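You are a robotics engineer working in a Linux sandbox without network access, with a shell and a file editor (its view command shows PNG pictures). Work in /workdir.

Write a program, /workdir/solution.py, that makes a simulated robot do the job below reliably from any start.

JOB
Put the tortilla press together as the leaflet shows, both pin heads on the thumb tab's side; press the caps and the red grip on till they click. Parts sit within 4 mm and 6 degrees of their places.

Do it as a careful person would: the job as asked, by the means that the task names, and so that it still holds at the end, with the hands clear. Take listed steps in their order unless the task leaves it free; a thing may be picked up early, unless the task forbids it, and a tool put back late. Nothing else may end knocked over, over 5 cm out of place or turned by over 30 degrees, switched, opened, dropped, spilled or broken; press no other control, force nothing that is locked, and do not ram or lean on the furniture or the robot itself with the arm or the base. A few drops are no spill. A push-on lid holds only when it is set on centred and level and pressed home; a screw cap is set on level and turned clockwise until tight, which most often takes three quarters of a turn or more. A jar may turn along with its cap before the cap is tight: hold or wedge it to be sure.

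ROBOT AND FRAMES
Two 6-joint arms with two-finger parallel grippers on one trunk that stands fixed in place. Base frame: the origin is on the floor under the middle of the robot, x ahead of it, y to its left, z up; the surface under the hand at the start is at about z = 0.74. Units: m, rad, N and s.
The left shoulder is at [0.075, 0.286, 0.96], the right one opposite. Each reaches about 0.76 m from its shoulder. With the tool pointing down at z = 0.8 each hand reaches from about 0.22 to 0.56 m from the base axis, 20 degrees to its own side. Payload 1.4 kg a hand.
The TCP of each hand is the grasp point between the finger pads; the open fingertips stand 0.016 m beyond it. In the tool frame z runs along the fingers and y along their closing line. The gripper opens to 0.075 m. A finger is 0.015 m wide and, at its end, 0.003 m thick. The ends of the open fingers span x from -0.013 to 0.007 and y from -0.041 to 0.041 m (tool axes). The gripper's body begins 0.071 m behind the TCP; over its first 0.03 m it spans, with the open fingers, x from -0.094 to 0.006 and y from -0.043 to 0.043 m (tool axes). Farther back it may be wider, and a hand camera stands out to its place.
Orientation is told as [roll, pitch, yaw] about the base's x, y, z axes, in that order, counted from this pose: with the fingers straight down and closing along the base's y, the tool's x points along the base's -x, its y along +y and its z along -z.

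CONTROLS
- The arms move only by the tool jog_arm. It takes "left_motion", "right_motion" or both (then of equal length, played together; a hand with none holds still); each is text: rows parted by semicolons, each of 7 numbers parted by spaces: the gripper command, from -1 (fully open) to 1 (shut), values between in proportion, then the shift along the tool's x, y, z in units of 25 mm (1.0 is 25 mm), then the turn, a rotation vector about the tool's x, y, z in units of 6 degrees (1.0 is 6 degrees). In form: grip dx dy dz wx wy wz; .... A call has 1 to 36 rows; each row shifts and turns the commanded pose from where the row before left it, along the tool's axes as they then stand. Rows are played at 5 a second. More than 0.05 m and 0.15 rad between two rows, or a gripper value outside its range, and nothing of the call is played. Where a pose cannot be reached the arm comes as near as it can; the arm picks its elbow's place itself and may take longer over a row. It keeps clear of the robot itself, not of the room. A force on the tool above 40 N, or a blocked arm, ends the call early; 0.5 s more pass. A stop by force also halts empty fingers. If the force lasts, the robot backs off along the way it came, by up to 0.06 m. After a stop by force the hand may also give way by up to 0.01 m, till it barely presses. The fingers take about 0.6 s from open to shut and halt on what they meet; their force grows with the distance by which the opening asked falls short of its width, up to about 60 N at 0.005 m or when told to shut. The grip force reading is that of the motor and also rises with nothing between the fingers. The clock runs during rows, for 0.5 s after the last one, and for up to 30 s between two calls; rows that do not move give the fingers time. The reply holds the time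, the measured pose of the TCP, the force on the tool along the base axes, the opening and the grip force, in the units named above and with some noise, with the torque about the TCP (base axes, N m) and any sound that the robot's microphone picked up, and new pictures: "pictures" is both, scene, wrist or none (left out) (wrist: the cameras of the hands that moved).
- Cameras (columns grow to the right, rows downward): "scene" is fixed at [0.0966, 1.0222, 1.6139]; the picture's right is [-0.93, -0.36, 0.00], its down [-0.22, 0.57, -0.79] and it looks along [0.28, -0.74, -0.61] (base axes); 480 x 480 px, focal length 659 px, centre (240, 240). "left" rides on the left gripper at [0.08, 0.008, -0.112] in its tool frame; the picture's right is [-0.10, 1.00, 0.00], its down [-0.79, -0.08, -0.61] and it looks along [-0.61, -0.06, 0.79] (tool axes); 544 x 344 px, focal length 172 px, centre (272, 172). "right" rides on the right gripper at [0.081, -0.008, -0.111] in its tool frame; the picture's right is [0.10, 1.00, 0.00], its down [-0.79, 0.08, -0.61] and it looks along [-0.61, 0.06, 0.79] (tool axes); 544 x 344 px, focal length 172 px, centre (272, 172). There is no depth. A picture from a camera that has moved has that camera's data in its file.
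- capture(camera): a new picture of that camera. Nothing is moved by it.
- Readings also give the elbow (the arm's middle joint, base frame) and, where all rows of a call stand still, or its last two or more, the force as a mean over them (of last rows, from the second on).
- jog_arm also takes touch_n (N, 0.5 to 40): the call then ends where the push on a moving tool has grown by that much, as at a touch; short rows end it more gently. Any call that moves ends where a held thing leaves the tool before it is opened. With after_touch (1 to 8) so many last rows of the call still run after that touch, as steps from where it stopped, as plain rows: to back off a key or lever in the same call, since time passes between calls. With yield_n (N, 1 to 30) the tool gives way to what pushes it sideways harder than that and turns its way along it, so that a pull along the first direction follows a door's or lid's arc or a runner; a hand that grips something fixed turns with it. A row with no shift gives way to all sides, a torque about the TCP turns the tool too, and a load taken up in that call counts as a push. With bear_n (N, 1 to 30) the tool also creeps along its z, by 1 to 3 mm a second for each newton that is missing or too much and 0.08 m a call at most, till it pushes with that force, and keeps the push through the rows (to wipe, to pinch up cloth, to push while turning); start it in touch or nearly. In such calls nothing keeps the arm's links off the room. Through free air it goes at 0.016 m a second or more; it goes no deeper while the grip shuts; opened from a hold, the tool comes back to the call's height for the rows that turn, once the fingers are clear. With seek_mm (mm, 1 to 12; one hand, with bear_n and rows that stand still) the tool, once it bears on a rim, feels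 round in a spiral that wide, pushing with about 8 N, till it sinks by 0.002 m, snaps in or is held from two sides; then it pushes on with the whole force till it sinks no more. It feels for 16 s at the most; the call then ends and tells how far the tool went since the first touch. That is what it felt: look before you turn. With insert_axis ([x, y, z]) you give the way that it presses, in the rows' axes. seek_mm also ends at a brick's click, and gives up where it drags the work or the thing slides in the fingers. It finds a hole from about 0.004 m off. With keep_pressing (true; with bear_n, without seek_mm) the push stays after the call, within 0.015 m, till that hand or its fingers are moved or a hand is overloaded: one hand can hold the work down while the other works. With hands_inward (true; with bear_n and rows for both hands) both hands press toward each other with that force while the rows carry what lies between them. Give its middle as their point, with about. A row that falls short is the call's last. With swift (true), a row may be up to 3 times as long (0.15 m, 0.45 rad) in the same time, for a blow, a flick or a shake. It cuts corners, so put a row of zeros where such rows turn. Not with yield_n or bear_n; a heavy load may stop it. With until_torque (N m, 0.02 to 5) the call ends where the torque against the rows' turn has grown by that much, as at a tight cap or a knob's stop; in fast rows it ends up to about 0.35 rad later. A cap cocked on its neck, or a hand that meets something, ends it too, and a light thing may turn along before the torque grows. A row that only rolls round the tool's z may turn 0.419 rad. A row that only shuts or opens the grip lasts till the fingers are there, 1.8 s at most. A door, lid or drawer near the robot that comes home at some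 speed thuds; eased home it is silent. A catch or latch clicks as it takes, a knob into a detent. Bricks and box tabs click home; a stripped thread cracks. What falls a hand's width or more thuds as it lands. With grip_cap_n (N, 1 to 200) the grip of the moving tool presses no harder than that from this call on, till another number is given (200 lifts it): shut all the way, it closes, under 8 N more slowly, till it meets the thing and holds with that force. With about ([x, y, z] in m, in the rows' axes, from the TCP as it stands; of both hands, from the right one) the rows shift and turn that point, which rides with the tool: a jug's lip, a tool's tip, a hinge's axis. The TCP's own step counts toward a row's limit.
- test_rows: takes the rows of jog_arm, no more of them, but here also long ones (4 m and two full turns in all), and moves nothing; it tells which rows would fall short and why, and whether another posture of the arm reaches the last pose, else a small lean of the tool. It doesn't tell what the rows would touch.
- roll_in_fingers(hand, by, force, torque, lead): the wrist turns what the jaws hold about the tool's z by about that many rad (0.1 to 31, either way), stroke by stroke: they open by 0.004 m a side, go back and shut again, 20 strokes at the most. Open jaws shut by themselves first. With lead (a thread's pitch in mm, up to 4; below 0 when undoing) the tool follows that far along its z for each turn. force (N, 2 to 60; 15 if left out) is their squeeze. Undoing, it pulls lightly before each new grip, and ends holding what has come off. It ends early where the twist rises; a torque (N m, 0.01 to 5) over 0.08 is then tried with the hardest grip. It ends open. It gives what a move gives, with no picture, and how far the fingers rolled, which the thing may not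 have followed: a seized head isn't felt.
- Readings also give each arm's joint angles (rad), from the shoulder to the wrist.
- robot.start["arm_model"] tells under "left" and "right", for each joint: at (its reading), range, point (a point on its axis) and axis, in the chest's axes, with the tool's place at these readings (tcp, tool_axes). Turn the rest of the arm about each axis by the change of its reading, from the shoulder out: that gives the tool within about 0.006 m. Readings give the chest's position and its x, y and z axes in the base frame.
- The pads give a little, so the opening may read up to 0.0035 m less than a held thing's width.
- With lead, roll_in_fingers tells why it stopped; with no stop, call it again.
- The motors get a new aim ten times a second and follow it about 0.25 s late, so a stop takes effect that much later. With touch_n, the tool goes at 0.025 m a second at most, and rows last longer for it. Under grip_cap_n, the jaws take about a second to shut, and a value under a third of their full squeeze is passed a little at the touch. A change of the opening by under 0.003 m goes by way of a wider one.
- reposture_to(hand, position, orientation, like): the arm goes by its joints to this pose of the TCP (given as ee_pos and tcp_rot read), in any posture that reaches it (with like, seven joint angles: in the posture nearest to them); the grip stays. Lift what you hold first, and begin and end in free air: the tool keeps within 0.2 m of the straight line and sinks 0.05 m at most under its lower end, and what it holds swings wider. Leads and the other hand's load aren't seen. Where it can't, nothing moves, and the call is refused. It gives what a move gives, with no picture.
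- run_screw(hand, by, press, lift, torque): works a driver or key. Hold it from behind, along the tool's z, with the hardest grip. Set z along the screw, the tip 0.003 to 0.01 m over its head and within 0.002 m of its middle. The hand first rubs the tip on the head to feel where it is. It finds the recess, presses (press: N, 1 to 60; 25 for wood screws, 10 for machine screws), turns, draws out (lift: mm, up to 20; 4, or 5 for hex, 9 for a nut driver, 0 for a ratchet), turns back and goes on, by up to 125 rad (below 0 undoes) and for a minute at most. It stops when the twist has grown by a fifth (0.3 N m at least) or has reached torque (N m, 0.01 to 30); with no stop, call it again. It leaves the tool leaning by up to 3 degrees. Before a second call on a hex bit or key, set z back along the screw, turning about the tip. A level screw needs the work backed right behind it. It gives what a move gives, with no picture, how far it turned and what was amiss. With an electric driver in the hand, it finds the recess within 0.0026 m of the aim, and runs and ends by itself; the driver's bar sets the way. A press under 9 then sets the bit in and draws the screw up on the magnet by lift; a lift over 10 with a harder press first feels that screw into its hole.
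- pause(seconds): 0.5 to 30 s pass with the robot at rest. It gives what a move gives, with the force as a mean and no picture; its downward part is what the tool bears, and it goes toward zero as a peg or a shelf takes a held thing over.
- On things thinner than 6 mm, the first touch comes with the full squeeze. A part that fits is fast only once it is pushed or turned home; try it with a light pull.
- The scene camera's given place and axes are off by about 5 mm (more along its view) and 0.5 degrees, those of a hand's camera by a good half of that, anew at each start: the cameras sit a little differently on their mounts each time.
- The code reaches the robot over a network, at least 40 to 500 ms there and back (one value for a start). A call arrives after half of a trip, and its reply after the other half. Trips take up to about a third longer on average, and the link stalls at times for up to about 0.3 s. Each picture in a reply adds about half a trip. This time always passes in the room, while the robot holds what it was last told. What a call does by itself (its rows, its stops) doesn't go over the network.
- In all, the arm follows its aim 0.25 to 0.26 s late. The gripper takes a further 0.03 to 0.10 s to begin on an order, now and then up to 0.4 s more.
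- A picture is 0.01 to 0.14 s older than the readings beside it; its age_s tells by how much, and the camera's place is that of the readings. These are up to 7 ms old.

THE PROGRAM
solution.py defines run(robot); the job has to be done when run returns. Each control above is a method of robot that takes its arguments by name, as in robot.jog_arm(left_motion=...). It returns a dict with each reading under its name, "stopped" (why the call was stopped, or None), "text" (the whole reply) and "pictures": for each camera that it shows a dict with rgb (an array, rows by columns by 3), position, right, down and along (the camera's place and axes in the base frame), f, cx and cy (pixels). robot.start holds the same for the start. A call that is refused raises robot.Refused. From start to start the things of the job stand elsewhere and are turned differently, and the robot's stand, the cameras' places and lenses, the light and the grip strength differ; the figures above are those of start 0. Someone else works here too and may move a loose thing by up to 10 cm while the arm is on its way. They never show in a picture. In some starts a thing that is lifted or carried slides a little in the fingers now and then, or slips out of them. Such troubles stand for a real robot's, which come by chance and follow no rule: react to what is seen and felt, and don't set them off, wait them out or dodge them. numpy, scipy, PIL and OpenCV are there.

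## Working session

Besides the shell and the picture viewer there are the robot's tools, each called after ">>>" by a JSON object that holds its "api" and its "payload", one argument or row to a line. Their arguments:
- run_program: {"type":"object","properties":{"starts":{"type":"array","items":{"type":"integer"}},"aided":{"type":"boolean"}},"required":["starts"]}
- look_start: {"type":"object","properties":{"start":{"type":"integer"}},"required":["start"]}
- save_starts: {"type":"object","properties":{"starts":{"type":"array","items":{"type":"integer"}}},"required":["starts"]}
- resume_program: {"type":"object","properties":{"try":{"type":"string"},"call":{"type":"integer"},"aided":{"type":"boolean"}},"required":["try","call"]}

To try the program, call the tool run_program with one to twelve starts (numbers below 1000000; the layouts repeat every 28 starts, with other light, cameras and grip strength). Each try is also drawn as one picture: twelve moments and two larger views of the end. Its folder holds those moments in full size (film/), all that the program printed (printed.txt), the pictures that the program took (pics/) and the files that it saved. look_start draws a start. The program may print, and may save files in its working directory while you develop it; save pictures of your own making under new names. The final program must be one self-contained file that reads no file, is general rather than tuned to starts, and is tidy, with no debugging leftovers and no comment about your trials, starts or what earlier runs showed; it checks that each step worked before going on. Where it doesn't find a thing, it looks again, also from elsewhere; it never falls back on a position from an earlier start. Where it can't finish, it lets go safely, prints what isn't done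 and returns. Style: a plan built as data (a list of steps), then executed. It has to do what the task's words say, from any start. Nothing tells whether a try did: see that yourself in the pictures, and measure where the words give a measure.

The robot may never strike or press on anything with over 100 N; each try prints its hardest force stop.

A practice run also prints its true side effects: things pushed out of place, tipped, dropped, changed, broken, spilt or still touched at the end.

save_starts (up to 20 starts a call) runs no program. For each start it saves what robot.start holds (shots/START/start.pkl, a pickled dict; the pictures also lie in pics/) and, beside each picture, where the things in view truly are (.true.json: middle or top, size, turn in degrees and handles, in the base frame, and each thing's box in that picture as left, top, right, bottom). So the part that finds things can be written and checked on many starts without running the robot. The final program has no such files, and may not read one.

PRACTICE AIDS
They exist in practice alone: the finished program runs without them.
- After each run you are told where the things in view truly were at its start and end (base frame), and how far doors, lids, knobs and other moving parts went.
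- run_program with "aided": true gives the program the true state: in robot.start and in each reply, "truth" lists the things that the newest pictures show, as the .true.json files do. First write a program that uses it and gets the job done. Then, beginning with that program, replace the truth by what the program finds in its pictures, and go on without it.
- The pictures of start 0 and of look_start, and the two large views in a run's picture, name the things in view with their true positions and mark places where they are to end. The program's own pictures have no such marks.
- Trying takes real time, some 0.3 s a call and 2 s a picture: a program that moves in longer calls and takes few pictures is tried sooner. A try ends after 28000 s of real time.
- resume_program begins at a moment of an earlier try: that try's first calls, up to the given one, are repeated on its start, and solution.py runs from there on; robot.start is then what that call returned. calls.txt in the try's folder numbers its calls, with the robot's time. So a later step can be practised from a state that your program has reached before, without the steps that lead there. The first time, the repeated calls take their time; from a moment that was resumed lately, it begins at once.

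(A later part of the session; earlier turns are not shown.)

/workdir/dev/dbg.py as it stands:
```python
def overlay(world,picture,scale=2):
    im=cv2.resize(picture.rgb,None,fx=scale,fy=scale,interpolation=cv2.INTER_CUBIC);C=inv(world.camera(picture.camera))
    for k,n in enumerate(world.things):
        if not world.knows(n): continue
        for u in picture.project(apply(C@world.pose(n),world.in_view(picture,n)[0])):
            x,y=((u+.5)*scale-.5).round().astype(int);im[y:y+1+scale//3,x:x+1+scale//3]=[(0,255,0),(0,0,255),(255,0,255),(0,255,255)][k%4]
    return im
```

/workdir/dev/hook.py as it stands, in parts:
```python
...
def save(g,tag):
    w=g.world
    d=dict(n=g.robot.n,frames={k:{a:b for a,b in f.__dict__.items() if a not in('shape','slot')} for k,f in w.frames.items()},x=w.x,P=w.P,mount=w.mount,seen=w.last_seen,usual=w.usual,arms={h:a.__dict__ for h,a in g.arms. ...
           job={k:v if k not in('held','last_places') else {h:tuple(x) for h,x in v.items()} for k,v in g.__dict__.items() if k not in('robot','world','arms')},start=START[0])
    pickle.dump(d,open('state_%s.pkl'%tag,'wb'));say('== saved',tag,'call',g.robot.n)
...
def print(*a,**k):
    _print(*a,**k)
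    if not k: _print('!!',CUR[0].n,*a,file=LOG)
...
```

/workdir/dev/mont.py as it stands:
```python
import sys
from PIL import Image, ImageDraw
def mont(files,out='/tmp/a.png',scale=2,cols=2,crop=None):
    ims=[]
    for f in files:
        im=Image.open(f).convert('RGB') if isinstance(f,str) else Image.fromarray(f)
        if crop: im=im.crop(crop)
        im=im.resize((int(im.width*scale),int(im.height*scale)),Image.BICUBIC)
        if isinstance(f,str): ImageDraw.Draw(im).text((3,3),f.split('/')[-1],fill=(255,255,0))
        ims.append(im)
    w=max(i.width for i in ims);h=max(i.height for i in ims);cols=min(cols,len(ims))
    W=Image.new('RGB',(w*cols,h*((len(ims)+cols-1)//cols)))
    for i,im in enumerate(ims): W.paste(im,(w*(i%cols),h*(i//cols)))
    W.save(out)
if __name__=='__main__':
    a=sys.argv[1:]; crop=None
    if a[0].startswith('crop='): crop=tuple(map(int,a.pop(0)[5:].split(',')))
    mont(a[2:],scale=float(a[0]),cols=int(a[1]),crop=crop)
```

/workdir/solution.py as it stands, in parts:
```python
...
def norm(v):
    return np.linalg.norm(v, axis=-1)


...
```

>>> {"api": "run_program", "payload": {
  "starts": [14024,14025,14026,14027,14000,14001,14002,14003,14004,14005,14006,14007],
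  "aided": false
}}

```text
start 14024: the program ran to its end; ended at 1009 s after 707 calls; force stops 0; side effects: none; picture: runs/057_start14024/film.png
truly, at the start (base frame, m): press base middle [0.496, -0.096, 0.775], turned -92.0 degrees; press lid middle [0.554, 0.224, 0.769], turned -94.0 degrees; press lever middle [0.535, 0.102, 0.767], turned -94.0 degrees; brass pin middle [0.45, -0.309, 0.757], turned -180.0 degrees; brass pin middle [0.505, -0.309, 0.757], turned -180.0 degrees; lever grip middle [0.612, -0.305, 0.759], turned -180.0 degrees; pin cap middle [0.559, -0.262, 0.757], turned 180.0 degrees; pin cap middle [0.559, -0.322, 0.757], turned 180.0 degrees; lid board middle [0.542, 0.187, 0.748], turned -94.0 degrees; pin board middle [0.525, -0.305, 0.746], turned -90.0 degrees
truly, at the end (base frame, m): press base middle [0.343, -0.051, 0.775], turned -93.0 degrees; press lid middle [0.357, -0.056, 0.773], turned -93.0 degrees; press lever middle [0.337, -0.051, 0.797], turned -93.0 degrees; brass pin middle [0.44, -0.057, 0.77], turned 177.0 degrees; brass pin middle [0.246, -0.047, 0.796], turned 177.0 degrees; lever grip middle [0.42, -0.055, 0.795], turned -93.0 degrees; pin cap middle [0.442, -0.016, 0.77], turned 177.0 degrees; pin cap middle [0.248, -0.006, 0.796], turned 177.0 degrees; pin board middle [0.524, -0.305, 0.746], turned -90.0 degrees; lid board middle [0.542, 0.187, 0.748], turned -94.0 degrees
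The press is put together.

start 14025: the program ran to its end; ended at 1242 s after 680 calls; force stops 0; side effects: none; picture: runs/057_start14025/film.png
truly, at the start (base frame, m): press base middle [0.515, -0.001, 0.775], turned -88.0 degrees; press lid middle [0.54, 0.324, 0.769], turned -89.0 degrees; press lever middle [0.531, 0.202, 0.767], turned -89.0 degrees; brass pin middle [0.45, -0.209, 0.757], turned -180.0 degrees; brass pin middle [0.505, -0.209, 0.757], turned -180.0 degrees; lever grip middle [0.612, -0.205, 0.759], turned -180.0 degrees; pin cap middle [0.559, -0.162, 0.757], turned 180.0 degrees; pin cap middle [0.559, -0.222, 0.757], turned 180.0 degrees; lid board middle [0.531, 0.287, 0.748], turned -89.0 degrees
truly, at the end (base frame, m): press base middle [0.329, 0.009, 0.775], turned -92.0 degrees; press lid middle [0.344, 0.005, 0.773], turned -92.0 degrees; press lever middle [0.323, 0.009, 0.797], turned -92.0 degrees; brass pin middle [0.426, 0.005, 0.77], turned 178.0 degrees; brass pin middle [0.232, 0.013, 0.796], turned 178.0 degrees; lever grip middle [0.406, 0.006, 0.795], turned -92.0 degrees; pin cap middle [0.428, 0.046, 0.77], turned 178.0 degrees; pin cap middle [0.233, 0.054, 0.796], turned 178.0 degrees; lid board middle [0.531, 0.287, 0.748], turned -89.0 degrees; pin board middle [0.525, -0.205, 0.746], turned -90.0 degrees
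The press is put together.

start 14026: the program ran to its end; ended at 1207 s after 760 calls; force stops 0; side effects: none; picture: runs/057_start14026/film.png
truly, at the start (base frame, m): press base middle [0.535, -0.006, 0.775], turned -78.0 degrees; press lid middle [0.54, 0.319, 0.769], turned -88.0 degrees; press lever middle [0.533, 0.196, 0.767], turned -88.0 degrees; brass pin middle [0.45, -0.209, 0.757], turned -180.0 degrees; brass pin middle [0.505, -0.209, 0.757], turned -180.0 degrees; lever grip middle [0.612, -0.205, 0.759], turned -180.0 degrees; pin cap middle [0.559, -0.162, 0.757], turned 180.0 degrees; pin cap middle [0.559, -0.222, 0.757], turned 180.0 degrees; pin board middle [0.525, -0.205, 0.746], turned -90.0 degrees; lid board middle [0.531, 0.281, 0.748], turned -88.0 degrees
truly, at the end (base frame, m): press base middle [0.364, 0.0, 0.775], turned -92.0 degrees; press lid middle [0.379, -0.004, 0.773], turned -92.0 degrees; press lever middle [0.357, 0.001, 0.797], turned -92.0 degrees; brass pin middle [0.461, -0.004, 0.77], turned 178.0 degrees; lever grip middle [0.441, -0.002, 0.795], turned -92.0 degrees; pin cap middle [0.268, 0.043, 0.796], turned 178.0 degrees; pin cap middle [0.462, 0.037, 0.77], turned 178.0 degrees; lid board middle [0.531, 0.281, 0.748], turned -88.0 degrees; pin board middle [0.525, -0.205, 0.746], turned -90.0 degrees
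The press is put together.

start 14027: the program ran to its end; ended at 968 s after 681 calls; force stops 0; side effects: none; picture: runs/057_start14027/film.png
truly, at the start (base frame, m): press base middle [0.524, 0.02, 0.775], turned -91.0 degrees; press lid middle [0.537, 0.33, 0.769], turned -84.0 degrees; press lever middle [0.539, 0.207, 0.767], turned -84.0 degrees; brass pin middle [0.45, -0.209, 0.757], turned -180.0 degrees; brass pin middle [0.505, -0.209, 0.757], turned -180.0 degrees; lever grip middle [0.612, -0.205, 0.759], turned -180.0 degrees; pin cap middle [0.559, -0.162, 0.757], turned 180.0 degrees; pin cap middle [0.559, -0.222, 0.757], turned 180.0 degrees; lid board middle [0.531, 0.292, 0.748], turned -84.0 degrees; pin board middle [0.525, -0.205, 0.746], turned -90.0 degrees
truly, at the end (base frame, m): press base middle [0.355, 0.008, 0.775], turned -88.0 degrees; press lid middle [0.369, 0.005, 0.773], turned -87.0 degrees; press lever middle [0.348, 0.008, 0.797], turned -87.0 degrees; brass pin middle [0.452, 0.01, 0.77], turned -177.0 degrees; lever grip middle [0.432, 0.012, 0.795], turned -87.0 degrees; pin cap middle [0.45, 0.051, 0.77], turned -177.0 degrees; pin cap middle [0.256, 0.044, 0.796], turned -178.0 degrees; lid board middle [0.531, 0.292, 0.748], turned -84.0 degrees; pin board middle [0.524, -0.205, 0.746], turned -90.0 degrees
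The press is put together.

start 14000: the program ran to its end; ended at 1003 s after 726 calls; force stops 0; side effects: none; picture: runs/057_start14000/film.png
truly, at the start (base frame, m): press base middle [0.528, -0.013, 0.775], turned -88.0 degrees; press lid middle [0.519, 0.335, 0.769], turned -81.0 degrees; press lever middle [0.529, 0.212, 0.767], turned -81.0 degrees; brass pin middle [0.442, -0.211, 0.757], turned -179.0 degrees; brass pin middle [0.497, -0.21, 0.757], turned -179.0 degrees; lever grip middle [0.604, -0.204, 0.759], turned -179.0 degrees; pin cap middle [0.55, -0.161, 0.757], turned -179.0 degrees; pin cap middle [0.552, -0.221, 0.757], turned -179.0 degrees; lid board middle [0.516, 0.297, 0.748], turned -81.0 degrees
truly, at the end (base frame, m): press base middle [0.358, 0.026, 0.775], turned -87.0 degrees; press lid middle [0.372, 0.024, 0.773], turned -87.0 degrees; press lever middle [0.352, 0.026, 0.797], turned -87.0 degrees; brass pin middle [0.455, 0.03, 0.77], turned -178.0 degrees; brass pin middle [0.261, 0.021, 0.796], turned -177.0 degrees; lever grip middle [0.435, 0.03, 0.795], turned -87.0 degrees; pin cap middle [0.453, 0.071, 0.77], turned 2.0 degrees; pin cap middle [0.259, 0.062, 0.796], turned -177.0 degrees; lid board middle [0.516, 0.296, 0.748], turned -81.0 degrees; pin board middle [0.518, -0.205, 0.746], turned -89.0 degrees
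draw the base within reach: the base does not show where it was
push the near pin through from the thumb tab's side: the near pin sticks 3 mm before its place
The press is put together.

start 14001: the program ran to its end; ended at 921 s after 630 calls; force stops 0; side effects: none; picture: runs/057_start14001/film.png
truly, at the start (base frame, m): press base middle [0.503, 0.013, 0.775], turned -85.0 degrees; press lid middle [0.539, 0.321, 0.769], turned -87.0 degrees; press lever middle [0.536, 0.198, 0.767], turned -87.0 degrees; brass pin middle [0.45, -0.209, 0.757], turned -180.0 degrees; brass pin middle [0.505, -0.209, 0.757], turned -180.0 degrees; lever grip middle [0.612, -0.205, 0.759], turned -180.0 degrees; pin cap middle [0.559, -0.162, 0.757], turned 180.0 degrees; pin cap middle [0.559, -0.222, 0.757], turned 180.0 degrees; lid board middle [0.532, 0.283, 0.748], turned -87.0 degrees; pin board middle [0.525, -0.205, 0.746], turned -90.0 degrees
truly, at the end (base frame, m): press base middle [0.349, -0.002, 0.775], turned -89.0 degrees; press lid middle [0.363, -0.005, 0.773], turned -89.0 degrees; press lever middle [0.343, -0.002, 0.797], turned -89.0 degrees; brass pin middle [0.446, -0.001, 0.77], turned -179.0 degrees; brass pin middle [0.252, -0.004, 0.796], turned -179.0 degrees; lever grip middle [0.426, -0.001, 0.795], turned -89.0 degrees; pin cap middle [0.445, 0.04, 0.77], turned -179.0 degrees; pin cap middle [0.251, 0.037, 0.796], turned 1.0 degrees; lid board middle [0.532, 0.283, 0.748], turned -87.0 degrees; pin board middle [0.526, -0.205, 0.746], turned -90.0 degrees
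The press is put together.

start 14002: the program ran to its end; ended at 1452 s after 850 calls; force stops 0; side effects: none; picture: runs/057_start14002/film.png
truly, at the start (base frame, m): press base middle [0.509, 0.019, 0.775], turned -107.0 degrees; press lid middle [0.53, 0.329, 0.769], turned -89.0 degrees; press lever middle [0.523, 0.206, 0.767], turned -89.0 degrees; brass pin middle [0.45, -0.209, 0.757], turned -180.0 degrees; brass pin middle [0.505, -0.209, 0.757], turned -180.0 degrees; lever grip middle [0.612, -0.205, 0.759], turned -180.0 degrees; pin cap middle [0.559, -0.162, 0.757], turned 180.0 degrees; pin cap middle [0.559, -0.222, 0.757], turned 180.0 degrees; lid board middle [0.522, 0.291, 0.748], turned -89.0 degrees; pin board middle [0.525, -0.205, 0.746], turned -90.0 degrees
truly, at the end (base frame, m): press base middle [0.387, -0.011, 0.775], turned -94.0 degrees; press lid middle [0.401, -0.016, 0.773], turned -94.0 degrees; press lever middle [0.381, -0.011, 0.797], turned -93.0 degrees; brass pin middle [0.484, -0.018, 0.77], turned -4.0 degrees; lever grip middle [0.465, -0.016, 0.795], turned -93.0 degrees; pin cap middle [0.487, 0.023, 0.77], turned 176.0 degrees; pin cap middle [0.293, 0.035, 0.796], turned 176.0 degrees; lid board middle [0.522, 0.292, 0.748], turned -89.0 degrees; pin board middle [0.526, -0.203, 0.746], turned -90.0 degrees
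lay the lid into the low fork: the base has been moved
lay the lid into the low fork: the lid has slid in the fingers
lay the lid into the low fork: the lid has slid in the fingers
The press is put together.

start 14003: the program ran to its end; ended at 1725 s after 1234 calls; force stops 0; side effects: none; picture: runs/057_start14003/film.png
truly, at the start (base frame, m): press base middle [0.543, 0.086, 0.775], turned -93.0 degrees; press lid middle [0.528, 0.446, 0.769], turned -84.0 degrees; press lever middle [0.53, 0.324, 0.767], turned -84.0 degrees; brass pin middle [0.45, -0.109, 0.757], turned -180.0 degrees; brass pin middle [0.505, -0.109, 0.757], turned -180.0 degrees; lever grip middle [0.612, -0.105, 0.759], turned -180.0 degrees; pin cap middle [0.559, -0.062, 0.757], turned 180.0 degrees; pin cap middle [0.559, -0.122, 0.757], turned 180.0 degrees; lid board middle [0.522, 0.408, 0.748], turned -84.0 degrees; pin board middle [0.525, -0.105, 0.746], turned -90.0 degrees
truly, at the end (base frame, m): press base middle [0.337, 0.038, 0.775], turned -89.0 degrees; press lid middle [0.352, 0.036, 0.773], turned -89.0 degrees; press lever middle [0.331, 0.038, 0.797], turned -88.0 degrees; brass pin middle [0.434, 0.039, 0.77], turned -179.0 degrees; brass pin middle [0.239, 0.035, 0.796], turned -179.0 degrees; lever grip middle [0.414, 0.04, 0.795], turned -88.0 degrees; pin cap middle [0.238, 0.076, 0.796], turned -179.0 degrees; pin cap middle [0.433, 0.08, 0.77], turned -179.0 degrees; lid board middle [0.522, 0.408, 0.748], turned -84.0 degrees; pin board middle [0.525, -0.102, 0.746], turned -90.0 degrees
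lay the lid into the low fork: the base does not show where it was
push the near pin through from the thumb tab's side: the near pin sticks 3 mm before its place
press the red grip on: the grip sticks 55 mm before its place
press the red grip on: the grip sticks 55 mm before its place
press the red grip on: the grip sticks 54 mm before its place
The press is put together.

start 14004: the program ran to its end; ended at 1401 s after 997 calls; force stops 0; side effects: none; picture: runs/057_start14004/film.png
truly, at the start (base frame, m): press base middle [0.538, 0.056, 0.775], turned -78.0 degrees; press lid middle [0.549, 0.381, 0.769], turned -96.0 degrees; press lever middle [0.525, 0.261, 0.767], turned -96.0 degrees; brass pin middle [0.436, -0.165, 0.757], turned -178.0 degrees; brass pin middle [0.491, -0.163, 0.757], turned -178.0 degrees; lever grip middle [0.598, -0.155, 0.759], turned -178.0 degrees; pin cap middle [0.544, -0.114, 0.757], turned -178.0 degrees; pin cap middle [0.546, -0.174, 0.757], turned -178.0 degrees; lid board middle [0.535, 0.345, 0.748], turned -96.0 degrees; pin board middle [0.511, -0.158, 0.746], turned -88.0 degrees
truly, at the end (base frame, m): press base middle [0.376, 0.02, 0.775], turned -91.0 degrees; press lid middle [0.391, 0.017, 0.773], turned -91.0 degrees; press lever middle [0.37, 0.02, 0.797], turned -91.0 degrees; brass pin middle [0.473, 0.019, 0.77], turned 179.0 degrees; lever grip middle [0.454, 0.019, 0.795], turned -91.0 degrees; pin cap middle [0.473, 0.06, 0.77], turned 179.0 degrees; pin cap middle [0.279, 0.062, 0.796], turned 179.0 degrees; lid board middle [0.535, 0.345, 0.748], turned -96.0 degrees; pin board middle [0.515, -0.158, 0.746], turned -88.0 degrees
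lay the lid into the low fork: the lid has slipped out of the left hand
lay the lid into the low fork: the lid has slipped out of the left hand
lay the lid into the low fork: the lid's hole is not in line with the fork's
The press is put together.

start 14005: the program ran to its end; ended at 928 s after 735 calls; force stops 0; side effects: none; picture: runs/057_start14005/film.png
truly, at the start (base frame, m): press base middle [0.496, 0.085, 0.775], turned -97.0 degrees; press lid middle [0.542, 0.392, 0.769], turned -89.0 degrees; press lever middle [0.535, 0.27, 0.767], turned -89.0 degrees; brass pin middle [0.45, -0.161, 0.757], turned -178.0 degrees; brass pin middle [0.505, -0.159, 0.757], turned -178.0 degrees; lever grip middle [0.612, -0.152, 0.759], turned -179.0 degrees; pin cap middle [0.558, -0.111, 0.757], turned -179.0 degrees; pin cap middle [0.56, -0.171, 0.757], turned -179.0 degrees; lid board middle [0.534, 0.355, 0.748], turned -89.0 degrees; pin board middle [0.525, -0.154, 0.746], turned -89.0 degrees
truly, at the end (base frame, m): press base middle [0.363, 0.045, 0.775], turned -89.0 degrees; press lid middle [0.378, 0.043, 0.773], turned -89.0 degrees; press lever middle [0.357, 0.046, 0.797], turned -89.0 degrees; brass pin middle [0.46, 0.045, 0.77], turned -179.0 degrees; brass pin middle [0.266, 0.043, 0.796], turned -179.0 degrees; lever grip middle [0.44, 0.048, 0.795], turned -89.0 degrees; pin cap middle [0.46, 0.086, 0.77], turned -179.0 degrees; pin cap middle [0.265, 0.084, 0.796], turned -179.0 degrees; lid board middle [0.534, 0.355, 0.748], turned -89.0 degrees; pin board middle [0.525, -0.155, 0.746], turned -89.0 degrees
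The press is put together.

start 14006: the program ran to its end; ended at 919 s after 713 calls; force stops 0; side effects: none; picture: runs/057_start14006/film.png
truly, at the start (base frame, m): press base middle [0.504, 0.044, 0.775], turned -89.0 degrees; press lid middle [0.519, 0.339, 0.769], turned -82.0 degrees; press lever middle [0.527, 0.217, 0.767], turned -82.0 degrees; brass pin middle [0.45, -0.209, 0.757], turned -180.0 degrees; brass pin middle [0.505, -0.209, 0.757], turned -180.0 degrees; lever grip middle [0.612, -0.205, 0.759], turned -180.0 degrees; pin cap middle [0.559, -0.162, 0.757], turned 180.0 degrees; pin cap middle [0.559, -0.222, 0.757], turned 180.0 degrees; lid board middle [0.515, 0.301, 0.748], turned -82.0 degrees; pin board middle [0.525, -0.205, 0.746], turned -90.0 degrees
truly, at the end (base frame, m): press base middle [0.358, 0.008, 0.775], turned -89.0 degrees; press lid middle [0.372, 0.004, 0.773], turned -89.0 degrees; press lever middle [0.352, 0.008, 0.797], turned -89.0 degrees; brass pin middle [0.455, 0.008, 0.77], turned -179.0 degrees; lever grip middle [0.435, 0.009, 0.795], turned -89.0 degrees; pin cap middle [0.26, 0.047, 0.796], turned -179.0 degrees; pin cap middle [0.454, 0.049, 0.77], turned -179.0 degrees; lid board middle [0.515, 0.301, 0.748], turned -82.0 degrees; pin board middle [0.529, -0.203, 0.746], turned -90.0 degrees
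The press is put together.

start 14007: the program ran to its end; ended at 1489 s after 827 calls; force stops 0; side effects: none; picture: runs/057_start14007/film.png
truly, at the start (base frame, m): press base middle [0.499, 0.025, 0.775], turned -86.0 degrees; press lid middle [0.526, 0.339, 0.769], turned -86.0 degrees; press lever middle [0.526, 0.216, 0.767], turned -86.0 degrees; brass pin middle [0.45, -0.209, 0.757], turned -180.0 degrees; brass pin middle [0.505, -0.209, 0.757], turned -180.0 degrees; lever grip middle [0.612, -0.205, 0.759], turned -180.0 degrees; pin cap middle [0.559, -0.162, 0.757], turned 180.0 degrees; pin cap middle [0.559, -0.222, 0.757], turned 180.0 degrees; lid board middle [0.52, 0.301, 0.748], turned -86.0 degrees; pin board middle [0.525, -0.205, 0.746], turned -90.0 degrees
truly, at the end (base frame, m): press base middle [0.365, 0.008, 0.775], turned -88.0 degrees; press lid middle [0.38, 0.006, 0.773], turned -89.0 degrees; press lever middle [0.359, 0.009, 0.797], turned -88.0 degrees; brass pin middle [0.462, 0.011, 0.77], turned -178.0 degrees; lever grip middle [0.442, 0.011, 0.795], turned -88.0 degrees; pin cap middle [0.266, 0.046, 0.796], turned -178.0 degrees; pin cap middle [0.46, 0.052, 0.77], turned -178.0 degrees; lid board middle [0.52, 0.301, 0.748], turned -86.0 degrees; pin board middle [0.529, -0.203, 0.746], turned -90.0 degrees
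lay the lid into the low fork: the lid has slipped out of the left hand
lay the lid into the low fork: the lid has slipped out of the left hand
The press is put together.
```

```bash
cd /workdir && cat > dev/check57.py <<'EOF'
import numpy as np
D={
14024:[(343,-51,-93),(357,-56),(337,-51),(440,-57),(246,-47),(420,-55),(442,-16),(248,-6)],
14025:[(329,9,-92),(344,5),(323,9),(426,5),(232,13),(406,6),(428,46),(233,54)],
14026:[(364,0,-92),(379,-4),(357,1),(461,-4),None,(441,-2),(462,37),(268,43)],
14027:[(355,8,-88),(369,5),(348,8),(452,10),None,(432,12),(450,51),(256,44)],
14000:[(358,26,-87),(372,24),(352,26),(455,30),(261,21),(435,30),(453,71),(259,62)],
14001:[(349,-2,-89),(363,-5),(343,-2),(446,-1),(252,-4),(426,-1),(445,40),(251,37)],
14002:[(387,-11,-94),(401,-16),(381,-11),(484,-18),None,(465,-16),(487,23),(293,35)],
14003:[(337,38,-89),(352,36),(331,38),(434,39),(239,35),(414,40),(433,80),(238,76)],
14004:[(376,20,-91),(391,17),(370,20),(473,19),None,(454,19),(473,60),(279,62)],
14005:[(363,45,-89),(378,43),(357,46),(460,45),(266,43),(440,48),(460,86),(265,84)],
14006:[(358,8,-89),(372,4),(352,8),(455,8),None,(435,9),(454,49),(260,47)],
14007:[(365,8,-88),(380,6),(359,9),(462,11),None,(442,11),(460,52),(266,46)]}
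want=[(14,-3),(-6,0),(97,0),(-97,0),(77,0),(97,41),(-97,41)]
for s,d in D.items():
    a=np.radians(d[0][2]+90); R=np.array([[np.cos(a),np.sin(a)],[-np.sin(a),np.cos(a)]])
    e=[np.nan if p is None else np.linalg.norm(R@(np.array(p)-d[0][:2])-w) for p,w in zip(d[1:],want)]
    print(s,np.round(e,1))
EOF
python3 dev/check57.py; ls runs/057_start14003/pics/*.png | wc -l; ls runs/057_start14003/pics/*.png | sed 's/.*\///' | sort -n | tail -330 | tr '\n' ' ' | sed 's/.png//g;s/_left/L/g;s/_right/R/g'; grep -n reposture runs/057_start14003/calls.txt | tail
```

```text
14024 [1.3 0.3 0.9 1.1 0.1 0.9 1.1]
14025 [1.2 0.2 0.6 0.6 0.3 0.9 0.8]
14026 [1.2 1.3 0.6 nan 0.7 0.7 1.4]
14027 [0.5 1.  1.4 nan 1.3 1.5 1.7]
14000 [0.3 0.3 1.1 0.2 0.1 1.1 0.1]
14001 [0.2 0.1 0.7 0.3 0.3 0.7 0.4]
14002 [1.1 0.4 0.3 nan 1.2 0.4 1.7]
14003 [1.2 0.1 0.7 1.7 0.7 0.7 1.8]
14004 [1.1 0.1 0.7 nan 1.1 1.  1. ]
14005 [1.2 1.1 1.7 0.3 1.7 1.8 0.4]
14006 [1.2 0.1 1.7 nan 0.3 1.7 0.4]
14007 [1.  1.2 0.4 nan 0.3 0.6 0.8]
504
512R 515L 516R 518L 519R 524L 525R 528R 530R 532R 536R 539L 541L 542R 544L 545R 550L 551R 554L 555R 558L 559R 562L 563R 566L 567R 570L 571R 574L 575R 578L 579R 582L 583R 587L 588R 591L 592R 595L 596R 599L 600R 603L 604R 607L 608R 611L 612R 615L 616R 619L 620R 624L 625R 628L 629R 632L 633R 634L 635R 639L 640R 643L 644R 646L 647R 650L 651R 654L 655R 658L 659R 662L 663R 664L 665R 673L 676R 678R 680L 681R 685L 686R 689L 690R 693L 694R 695L 696R 706R 708R 710R 712R 715R 720R 724R 726R 728R 732R 734R 739R 745L 747L 749L 754L 758L 762L 764L 768R 770R 773L 774R 777L 778R 779L 780R 782L 784L 786L 789L 792L 795L 798L 801L 803L 827L 833R 835R 837R 845R 852R 856R 859L 861L 862R 864L 865R 867L 868R 871L 872R 875L 876R 879L 880R 883L 884R 887L 888R 891L 892R 895L 896R 899L 900R 903L 904R 907L 908R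 910L 911R 914L 915R 918L 919R 922L 923R 926L 927R 929L 930R 933L 934R 937L 938R 941L 942R 945L 946R 950L 951R 954L 955R 958L 959R 962L 963R 966L 967R 977L 979L 980R 982L 983R 986L 987R 990L 991R 995L 996R 999L 1000R 1003L 1004R 1007L 1008R 1010L 1011R 1014L 1015R 1018L 1019R 1022L 1023R 1026L 1027R 1029L 1030R 1033L 1034R 1037L 1038R 1041L 1042R 1045L 1046R 1049L 1050R 1053L 1054R 1058L 1059R 1062L 1063R 1066L 1067R 1070L 1071R 1074L 1075R 1078L 1079R 1082L 1083R 1093L 1095L 1096R 1098L 1099R 1102L 1103R 1106L 1107R 1111L 1112R 1115L 1116R 1119L 1120R 1123L 1124R 1127L 1128R 1131L 1132R 1135L 1136R 1139L 1140R 1143L 1144R 1147L 1148R 1151L 1152R 1155L 1156R 1159L 1160R 1163L 1164R 1167L 1168R 1171L 1172R 1175L 1176R 1180L 1181R 1184L 1185R 1188L 1189R 1192L 1193R 1196L 1197R 1217R 1219R 1221R 1226R 1231R 1236R 1239L 1241L 1242R 1244L 1245R 1248L 1249R 1252L 1253R 1256L 1257R 1260L 1261R 1264L 1265R 1267L 1268R 1271L 1272R 1275L 1276R 1279L 1280R 1281L 1282R 1291L 1292R 416:416 617.1 s reposture_to
422:422 632.8 s reposture_to
649:649 915.9 s reposture_to
687:687 976.1 s reposture_to
773:773 1103.3 s reposture_to
914:914 1290.6 s reposture_to
1028:1028 1437.3 s reposture_to
1141:1141 1580.4 s reposture_to
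1230:1230 1716.3 s reposture_to
1233:1233 1723.6 s reposture_to
```

```bash
cd /workdir && P=runs/057_start14003/pics; python3 dev/mont.py 1.0 2 $P/883_left.png $P/884_right.png $P/1003_left.png $P/1004_right.png $P/1252_left.png $P/1253_right.png; cat dev/enters.py | head -40
```

```text
import sys,glob,re,numpy as np
part=sys.argv[1];V=len(sys.argv)>2 and sys.argv[2]=='v'
for run in [r for a in sys.argv[2+V:] for r in sorted(glob.glob('/workdir/runs/%s*'%a))]:
    on=0
    for l in open(run+'/dev.txt'):
        if l.startswith('> enter '): on=1;rows=[];mouth=float(l.split()[3]);n0=None;F=[];continue
        if not on: continue
        m=re.match(r'(\d+) jog_.*F\[(.*?)\]',l)
        if m: n0=n0 or int(m[1]);n1=int(m[1])
        m=re.search(r'look .*?((?:far |near )?(?:pin|cap|grip)) \S+ ~\[(.*?)\]',l)
        if m: name=m[1];rows.append(np.array(m[2].split(),float))
        if l.startswith(('> ','!!')):
            on=0
            if rows and part in name:
                f=lambda r:'(%.1f %.1f|%.1f)'%(r[0],r[2],abs(r[1])-mouth)
                print(run[-14:],name,'calls',n1-n0,'OK ' if l.startswith('> feed') else 'BAD',*[f(r) for r in (rows if V else rows[-4:])])
```

View /tmp/a.png

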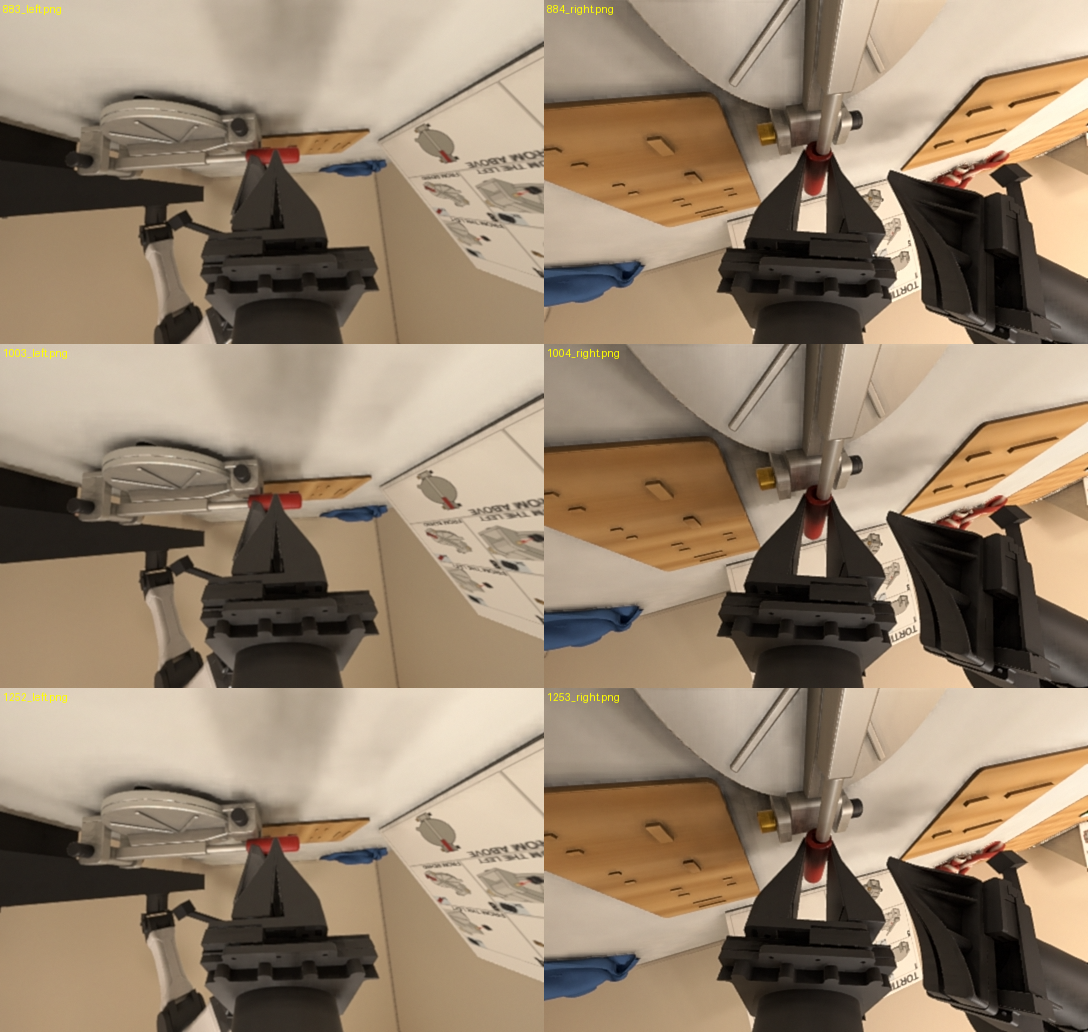

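```bash
cd /workdir && python3 - <<'EOF'
from PIL import Image, ImageDraw
P='runs/057_start14003/pics/'
pairs=[(875,876),(899,900),(1003,1004),(1135,1136),(1248,1249),(1256,1257)]
W=Image.new('RGB',(1260,6*210))
for k,(l,r) in enumerate(pairs):
    a=Image.open(P+f'{l}_left.png').crop((200,138,320,173)).resize((720,210),Image.BICUBIC)
    b=Image.open(P+f'{r}_right.png').crop((230,135,320,170)).resize((540,210),Image.BICUBIC)
    W.paste(a,(0,k*210));W.paste(b,(720,k*210));ImageDraw.Draw(W).text((4,k*210+4),f'{l}/{r}',fill=(255,255,0))
W.save('/tmp/a.png')
EOF
python3 dev/enters.py grip 052 053 054 | cut -c1-150
```

```text
/052_start5612 grip calls 8 OK  (0.9 -2.8|8.0) (1.0 0.9|0.1)
/052_start5613 grip calls 12 OK  (3.9 -2.1|6.4) (1.2 -0.5|1.2) (0.3 0.6|-1.2)
/052_start5614 grip calls 9 OK  (2.6 -1.9|4.7) (-0.4 -1.5|0.7) (-0.7 0.2|-9.2)
/052_start5615 grip calls 27 OK  (-1.0 0.5|1.9) (-0.6 0.2|1.8) (-0.3 -1.9|2.3) (-0.3 -0.4|-3.7)
/052_start5616 grip calls 17 OK  (1.6 0.4|1.1) (0.5 0.2|0.7) (-0.5 1.1|0.9) (-0.9 -1.3|-7.2)
/052_start5617 grip calls 28 OK  (0.5 0.2|1.6) (0.5 -0.7|1.6) (-2.1 -1.5|-0.4) (-1.5 -1.5|-2.7)
/052_start5618 grip calls 5 OK  (2.4 -5.3|5.6) (2.2 0.6|-5.0)
/052_start5619 grip calls 13 OK  (3.5 -2.7|6.8) (0.1 3.3|0.3) (-0.6 2.3|-1.8) (-2.5 0.6|-6.0)
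/052_start5620 grip calls 52 OK  (-0.2 3.1|1.1) (-0.4 2.3|1.0) (-0.3 0.8|1.1) (-0.6 -1.1|-5.6)
/052_start5621 grip calls 20 OK  (2.0 -4.1|2.7) (0.5 1.3|1.4) (-0.1 1.1|0.7) (-0.4 0.7|0.7)
/052_start5622 grip calls 63 OK  (0.5 -2.2|1.3) (-0.3 -2.9|2.1) (-0.7 -3.4|2.0) (1.0 0.4|-3.5)
/052_start5623 grip calls 9 OK  (2.8 -2.2|4.7) (0.3 -0.8|0.0) (0.2 0.2|-9.2)
/053_start5624 grip calls 5 OK  (1.8 0.5|1.9) (0.2 0.0|-4.6)
/053_start5625 grip calls 4 OK  (1.6 0.4|2.4)
/053_start5626 grip calls 8 OK  (1.1 -2.9|2.9) (0.3 0.5|-2.6)
/053_start5627 grip calls 35 OK  (-0.3 -2.0|1.6) (1.0 -1.4|2.6) (0.7 -0.2|2.4) (0.3 1.3|2.1)
/053_start8401 grip calls 9 OK  (2.9 -2.2|5.0) (0.5 0.2|1.2) (-0.7 -0.7|-7.7)
/053_start8405 grip calls 9 OK  (2.4 -2.6|9.5) (0.2 -0.7|2.6) (0.1 0.6|-7.1)
/053_start8407 grip calls 9 OK  (3.7 -2.4|5.2) (-0.1 0.3|0.4) (0.3 -0.1|-9.6)
/053_start8409 grip calls 9 OK  (2.5 -2.8|5.5) (-0.1 -0.4|-0.5) (0.5 0.3|-7.6)
/053_start8411 grip calls 28 OK  (-0.1 -1.8|1.5) (0.2 -1.2|1.5) (-1.6 -0.8|-2.5) (-1.7 -0.9|-7.4)
/053_start8413 grip calls 9 OK  (3.1 -1.6|5.9) (-0.2 -0.5|1.4) (0.4 0.1|-4.8)
/053_start8415 grip calls 12 OK  (3.6 -2.4|7.5) (-0.2 0.9|0.0) (-0.7 -0.3|-3.6)
054_start11200 grip calls 5 OK  (1.8 -1.6|2.3) (0.7 -1.5|-8.2)
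054_start11203 grip calls 12 OK  (2.4 -2.1|7.1) (1.7 -2.2|2.7) (0.8 0.0|-2.6)
054_start11204 grip calls 5 OK  (2.4 -2.1|2.7) (1.3 -0.2|-6.1)
054_start11211 grip calls 9 OK  (2.3 -2.6|8.5) (1.8 -2.5|2.7) (0.3 -0.4|-4.9)
054_start11212 grip calls 16 OK  (2.0 -2.2|2.4) (0.9 -0.4|1.1) (0.2 0.6|1.2) (0.1 -0.8|2.1)
054_start11217 grip calls 91 BAD (0.9 -2.0|1.3) (-0.0 -0.9|1.3) (0.6 -1.0|1.3) (0.3 -1.5|1.3)
054_start11217 grip calls 13 OK  (2.3 -2.2|8.4) (1.1 -2.4|1.3) (0.5 -0.1|-3.1) (-0.6 -0.4|-7.9)
054_start11218 grip calls 20 OK  (0.5 0.6|1.3) (0.3 0.2|1.3) (0.3 -0.1|1.2) (-1.2 -1.0|-5.4)
054_start11219 grip calls 9 OK  (2.8 -1.5|4.6) (1.7 -0.5|1.3) (-1.9 -1.1|-9.1)
054_start11222 grip calls 16 OK  (0.6 -1.7|7.6) (1.0 -2.2|5.7) (0.5 -1.7|4.7) (-0.0 0.9|-1.5)
054_start11223 grip calls 9 OK  (1.1 -2.7|4.9) (1.3 0.2|-2.2) (-0.1 -0.4|-6.7)
/054_start8403 grip calls 13 OK  (2.4 -2.5|8.8) (0.6 -1.7|3.8) (0.2 -0.6|-1.1) (-0.2 -0.8|-5.7)
```

View /tmp/a.png

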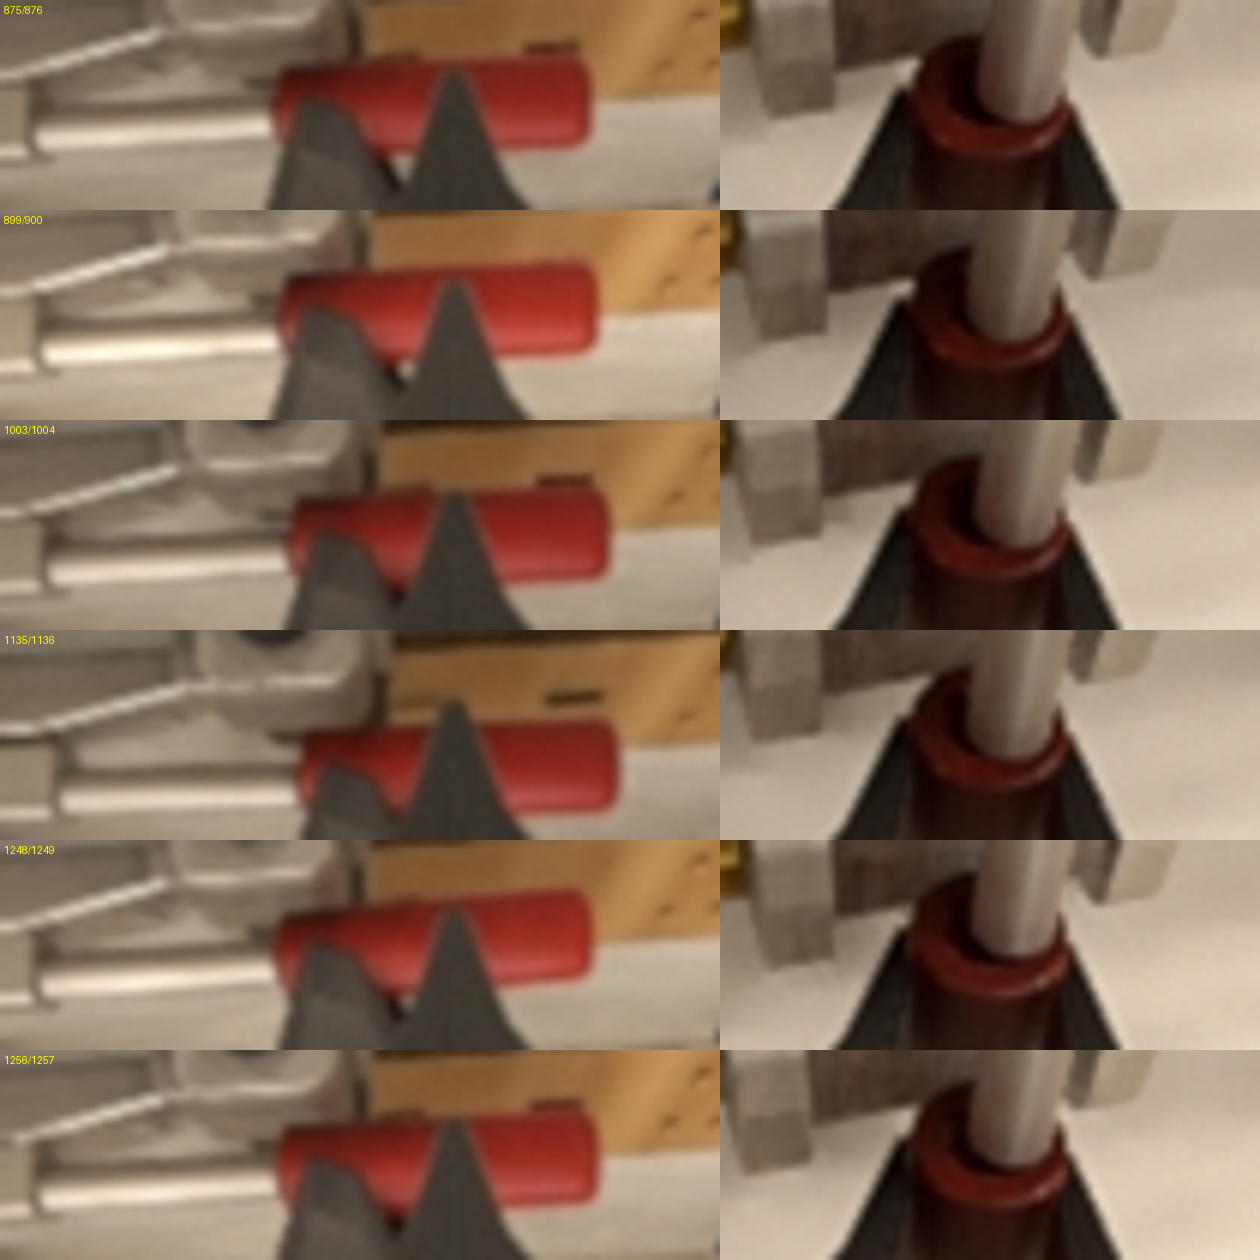

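```bash
cd /workdir && cat dev/hook.py | head -120; grep -n '=====' runs/054_start11217/dev.txt; 
```

```text
import pickle,os,json,sys,time,traceback
np.set_printoptions(linewidth=220,suppress=True,precision=1)
exec(open('/workdir/dev/dbg.py').read())
LOG=open('dev.txt','w',buffering=1)
def say(*a): print(*a,file=LOG)
def show(T): return '%s %s'%(T[:3,3]*1000,np.degrees(Rotation.from_matrix(T[:3,:3]).as_euler('xyz')))
ATTEMPTS=6;T_END=time.time()+3300
CUR=[None];QUIET=[0];START=[None];JOB=[None];SAVE_OV=True
class Counted:
    def __init__(s,robot,n=0): s.r=robot;s.start=robot.start;s.Refused=robot.Refused;s.n=n;s.truth=None
    def __getattr__(s,k):
        def f(**kw):
            if time.time()>T_END: raise SystemExit('time')
            s.n+=1;o=getattr(s.r,k)(**kw);s.last=o
            if k=='capture': s.truth=o.get('truth')
            extra=[l for l in o['text'].split('\n') if l and not l.startswith(('time_s','left_','right_','chest','left joints','right joints'))]
            if k!='capture' and (extra or not QUIET[0]):
                hs=[h for h in HANDS if h+'_motion' in kw or kw.get('hand')==h]
                say(s.n,k[:4],*['%s p%s gap %.1f F%s'%(h[0],np.array(o[h+'_ee_pos'])*1000,o[h+'_finger_gap']*1000,o[h+'_ft_force']) for h in hs],*extra)
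            if k=='capture' and 'heard' in o['text']: say(s.n,'capture',o['text'])
            return o
        return f
def logged(self,pictures,r,T0,tag):
    C=[twist_of(inv(T)@self.pose(p.camera)) for T,p in zip(T0,pictures)]
    def rel(n):
        f=self.frames[n]
        if n in PLACES and self.knows('base') and norm(self.pose(n,'base')[:3,3]-PLACES[n][:3,3])<0.1:
            A=inv(PLACES[n])@self.pose(n,'base')
            if n in KNUCKLES: A=inv(KNUCKLES[n].hole)@A@KNUCKLES[n].hole
            else: p=pose(WAYS[THINGS[n]].point);A=inv(p)@A@p
            return '~'+show(A)+(' H'+show(self.pose(n,f.parent)) if f.parent in HANDS else '')
        return ('H' if f.parent in HANDS else '')+show(self.pose(n,f.parent))
    say('  ',CUR[0].n,tag,*['%s%.1f/%.1f'%(p.camera[0],norm(c[:3])*1000,norm(c[3:])/DEG) for p,c in zip(pictures,C)],' | '.join('%s %s %s'%(n,'/'.join(('%.2f'%self.usual.get((p.camera,n),0) if (p,n) in KEYS else '-') for p in pictures) if tag=='look' else q,rel(n)) for n,q in r.items()),'x%d'%NFIT[0])
    if CUR[0].truth and self.knows('base'):
        TN={'base':'press base','pin':'brass pin','cap':'pin cap','grip':'lever grip'};C={'base':(0.7,0,35.6),'pin':(0,43.3,0),'cap':(0,7.5,0),'grip':(0,34.5,0)};out=[]
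        for n in dict.fromkeys(['base',*r]):
            k=THINGS[n]
            if k in TN and self.knows(n):
                e=apply(self.pose(n),np.array(C[k])*MM);c=[t for t in CUR[0].truth if t['name']==TN[k]]
                if c: t=min(c,key=lambda t:norm(e-t['centre']));out.append('%s %s%s'%(n,(e-t['centre'])*1000,' yaw %.1f'%(np.degrees(heading(self.pose(n)))-90-t['yaw']) if k=='base' else ''))
        say('       E',*out)
    rec('look',CUR[0].n,[p.camera for p in pictures],{n:self.pose(n) for n in [*HANDS,*self.things] if n in HANDS or self.knows(n)})
    for picture in pictures*SAVE_OV: os.makedirs('ov',exist_ok=True);cv2.imwrite('ov/%04d_%s.jpg'%(CUR[0].n,picture.camera),overlay(self,picture)[:,:,::-1],[1,85])
_observe=World.observe
NFIT=[0];_fit=World.fit
KEYS=set()
def fit(self,*a): NFIT[0]+=1;r=_fit(self,*a);KEYS.update(r);return r
World.fit=fit
RECF=open('rec.pkl','wb')
def rec(*a): pickle.dump(a,RECF);RECF.flush()
_play=Rig.play
def play(self,hand,aims):
    a=self.arms[hand];q0,a0=a.q.copy(),a.aim.copy()
    try: return _play(self,hand,aims)
    finally: rec('play',CUR[0].n,hand,a0,q0,np.array(aims),a.q.copy(),a.reading,a.gap)
Rig.play=play
TIME=[0.]
def observe(self,pictures,wanted):
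    NFIT[0]=0;KEYS.clear();t=time.process_time();T0=[self.pose(p.camera) for p in pictures];r=_observe(self,pictures,wanted);TIME[0]+=time.process_time()-t;logged(self,pictures,{n:0 for n in wanted},T0,'look');return r
World.observe=observe
_find=World.find
def find(self,picture,name,*a,**k):
    T0=[self.pose(picture.camera)];r=_find(self,picture,name,*a,**k);logged(self,[picture],{name:r},T0,'find');return r
World.find=find
_trim=Rig.trim
def trim(self,hand,goal,tolerance,point=(0,0,0),**k):
    QUIET[0]=1;n=CUR[0].n;m=self.miss(hand,goal,point)
    try: _trim(self,hand,goal,tolerance,point,**k)
    finally: QUIET[0]=0
    say('   trim %d calls %.1f -> %.1f'%(CUR[0].n-n,m,self.miss(hand,goal,point)),CUR[0].last.get(hand+'_ft_force'))
Rig.trim=trim
def traced(cls,name):
    f=getattr(cls,name)
    def g(self,*a,**k):
        say('>',name,*[x for x in a if isinstance(x,(str,int,float))]);r=f(self,*a,**k)
        if r is not None and name in('steer','feed'): say("<",name,round(float(r),1))
        return r
    setattr(cls,name,g)
for n in 'set_upright enter_fork line_up grasp release withdraw enter feed drag press_on push_pin hand_over recover steer put_back search'.split(): traced(Job,n)
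def save(g,tag):
    w=g.world
    d=dict(n=g.robot.n,frames={k:{a:b for a,b in f.__dict__.items() if a not in('shape','slot')} for k,f in w.frames.items()},x=w.x,P=w.P,mount=w.mount,seen=w.last_seen,usual=w.usual,arms={h:a.__dict__ for h,a in g.arms.items()},
           job={k:v if k not in('held','last_places') else {h:tuple(x) for h,x in v.items()} for k,v in g.__dict__.items() if k not in('robot','world','arms')},start=START[0])
    pickle.dump(d,open('state_%s.pkl'%tag,'wb'));say('== saved',tag,'call',g.robot.n)
def begin(robot,resume=None):
    if not resume:
        START[0]=robot.start;CUR[0]=Counted(robot);return Job(CUR[0])
    d=pickle.load(open(resume,'rb'));c=CUR[0]=Counted(robot,d['n']);now=robot.start;c.start=START[0]=d['start'];g=Job(c);w=g.world
    d['arms']={h:{**a,'motors':a.get('motors',a['q'])} for h,a in d['arms'].items()}
    for k,v in d['frames'].items(): w.frames[k].__dict__.update(v)
    w.x,w.P,w.mount=d['x'],d['P'],d['mount'];g.__dict__.update(d['job']);g.held={h:Hold(*x) for h,x in g.held.items()};g.last_places={h:Place(*x) for h,x in g.last_places.items()}
    for h in HANDS: g.arms[h].__dict__.update(d['arms'][h])
    w.last_seen=d['seen'];w.usual=d['usual']
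    if 'left_ee_pos' in now: g.take(now)
    else:
        for h in HANDS: g.moved(h)
    return g
_print=print
def print(*a,**k):
    _print(*a,**k)
    if not k: _print('!!',CUR[0].n,*a,file=LOG)
_Job,_run=Job,run
def wrapped(k,step):
    def action(job,*a):
        say('=====',k,step.title);n=job.robot.n;step.action(job,*a)
        job.done.add(step.name);job.play('left',[job.arms['left'].aim]);save(job,k+1);_print('%d:%d/%.0fs'%(k,job.robot.n-n,time.time()-T0),end=' ')
    return step._replace(action=action)
PLAN=[wrapped(k,s) for k,s in enumerate(PLAN)][:LAST]
def run(robot):
    global Job,T0
    T0=time.time();job=begin(robot,RESUME);Job=lambda r:job
    if os.path.exists('/workdir/dev/fault.py') and FAULT: exec(open('/workdir/dev/fault.py').read(),globals())
    try: _run(robot)
    except SystemExit: _print('dev time limit')
    except Exception: say(traceback.format_exc());raise
1:===== 0 find the parts
16:===== 1 draw the base within reach
48:===== 2 lay the lid into the low fork
105:===== 3 push the far pin through from the thumb tab's side
201:===== 4 press the far cap on
334:===== 5 lay the lever into the tall fork
394:===== 6 push the near pin through from the thumb tab's side
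492:===== 7 press the near cap on
639:===== 8 press the red grip on
754:===== 8 press the red grip on
816:===== 9 take the hands clear
```

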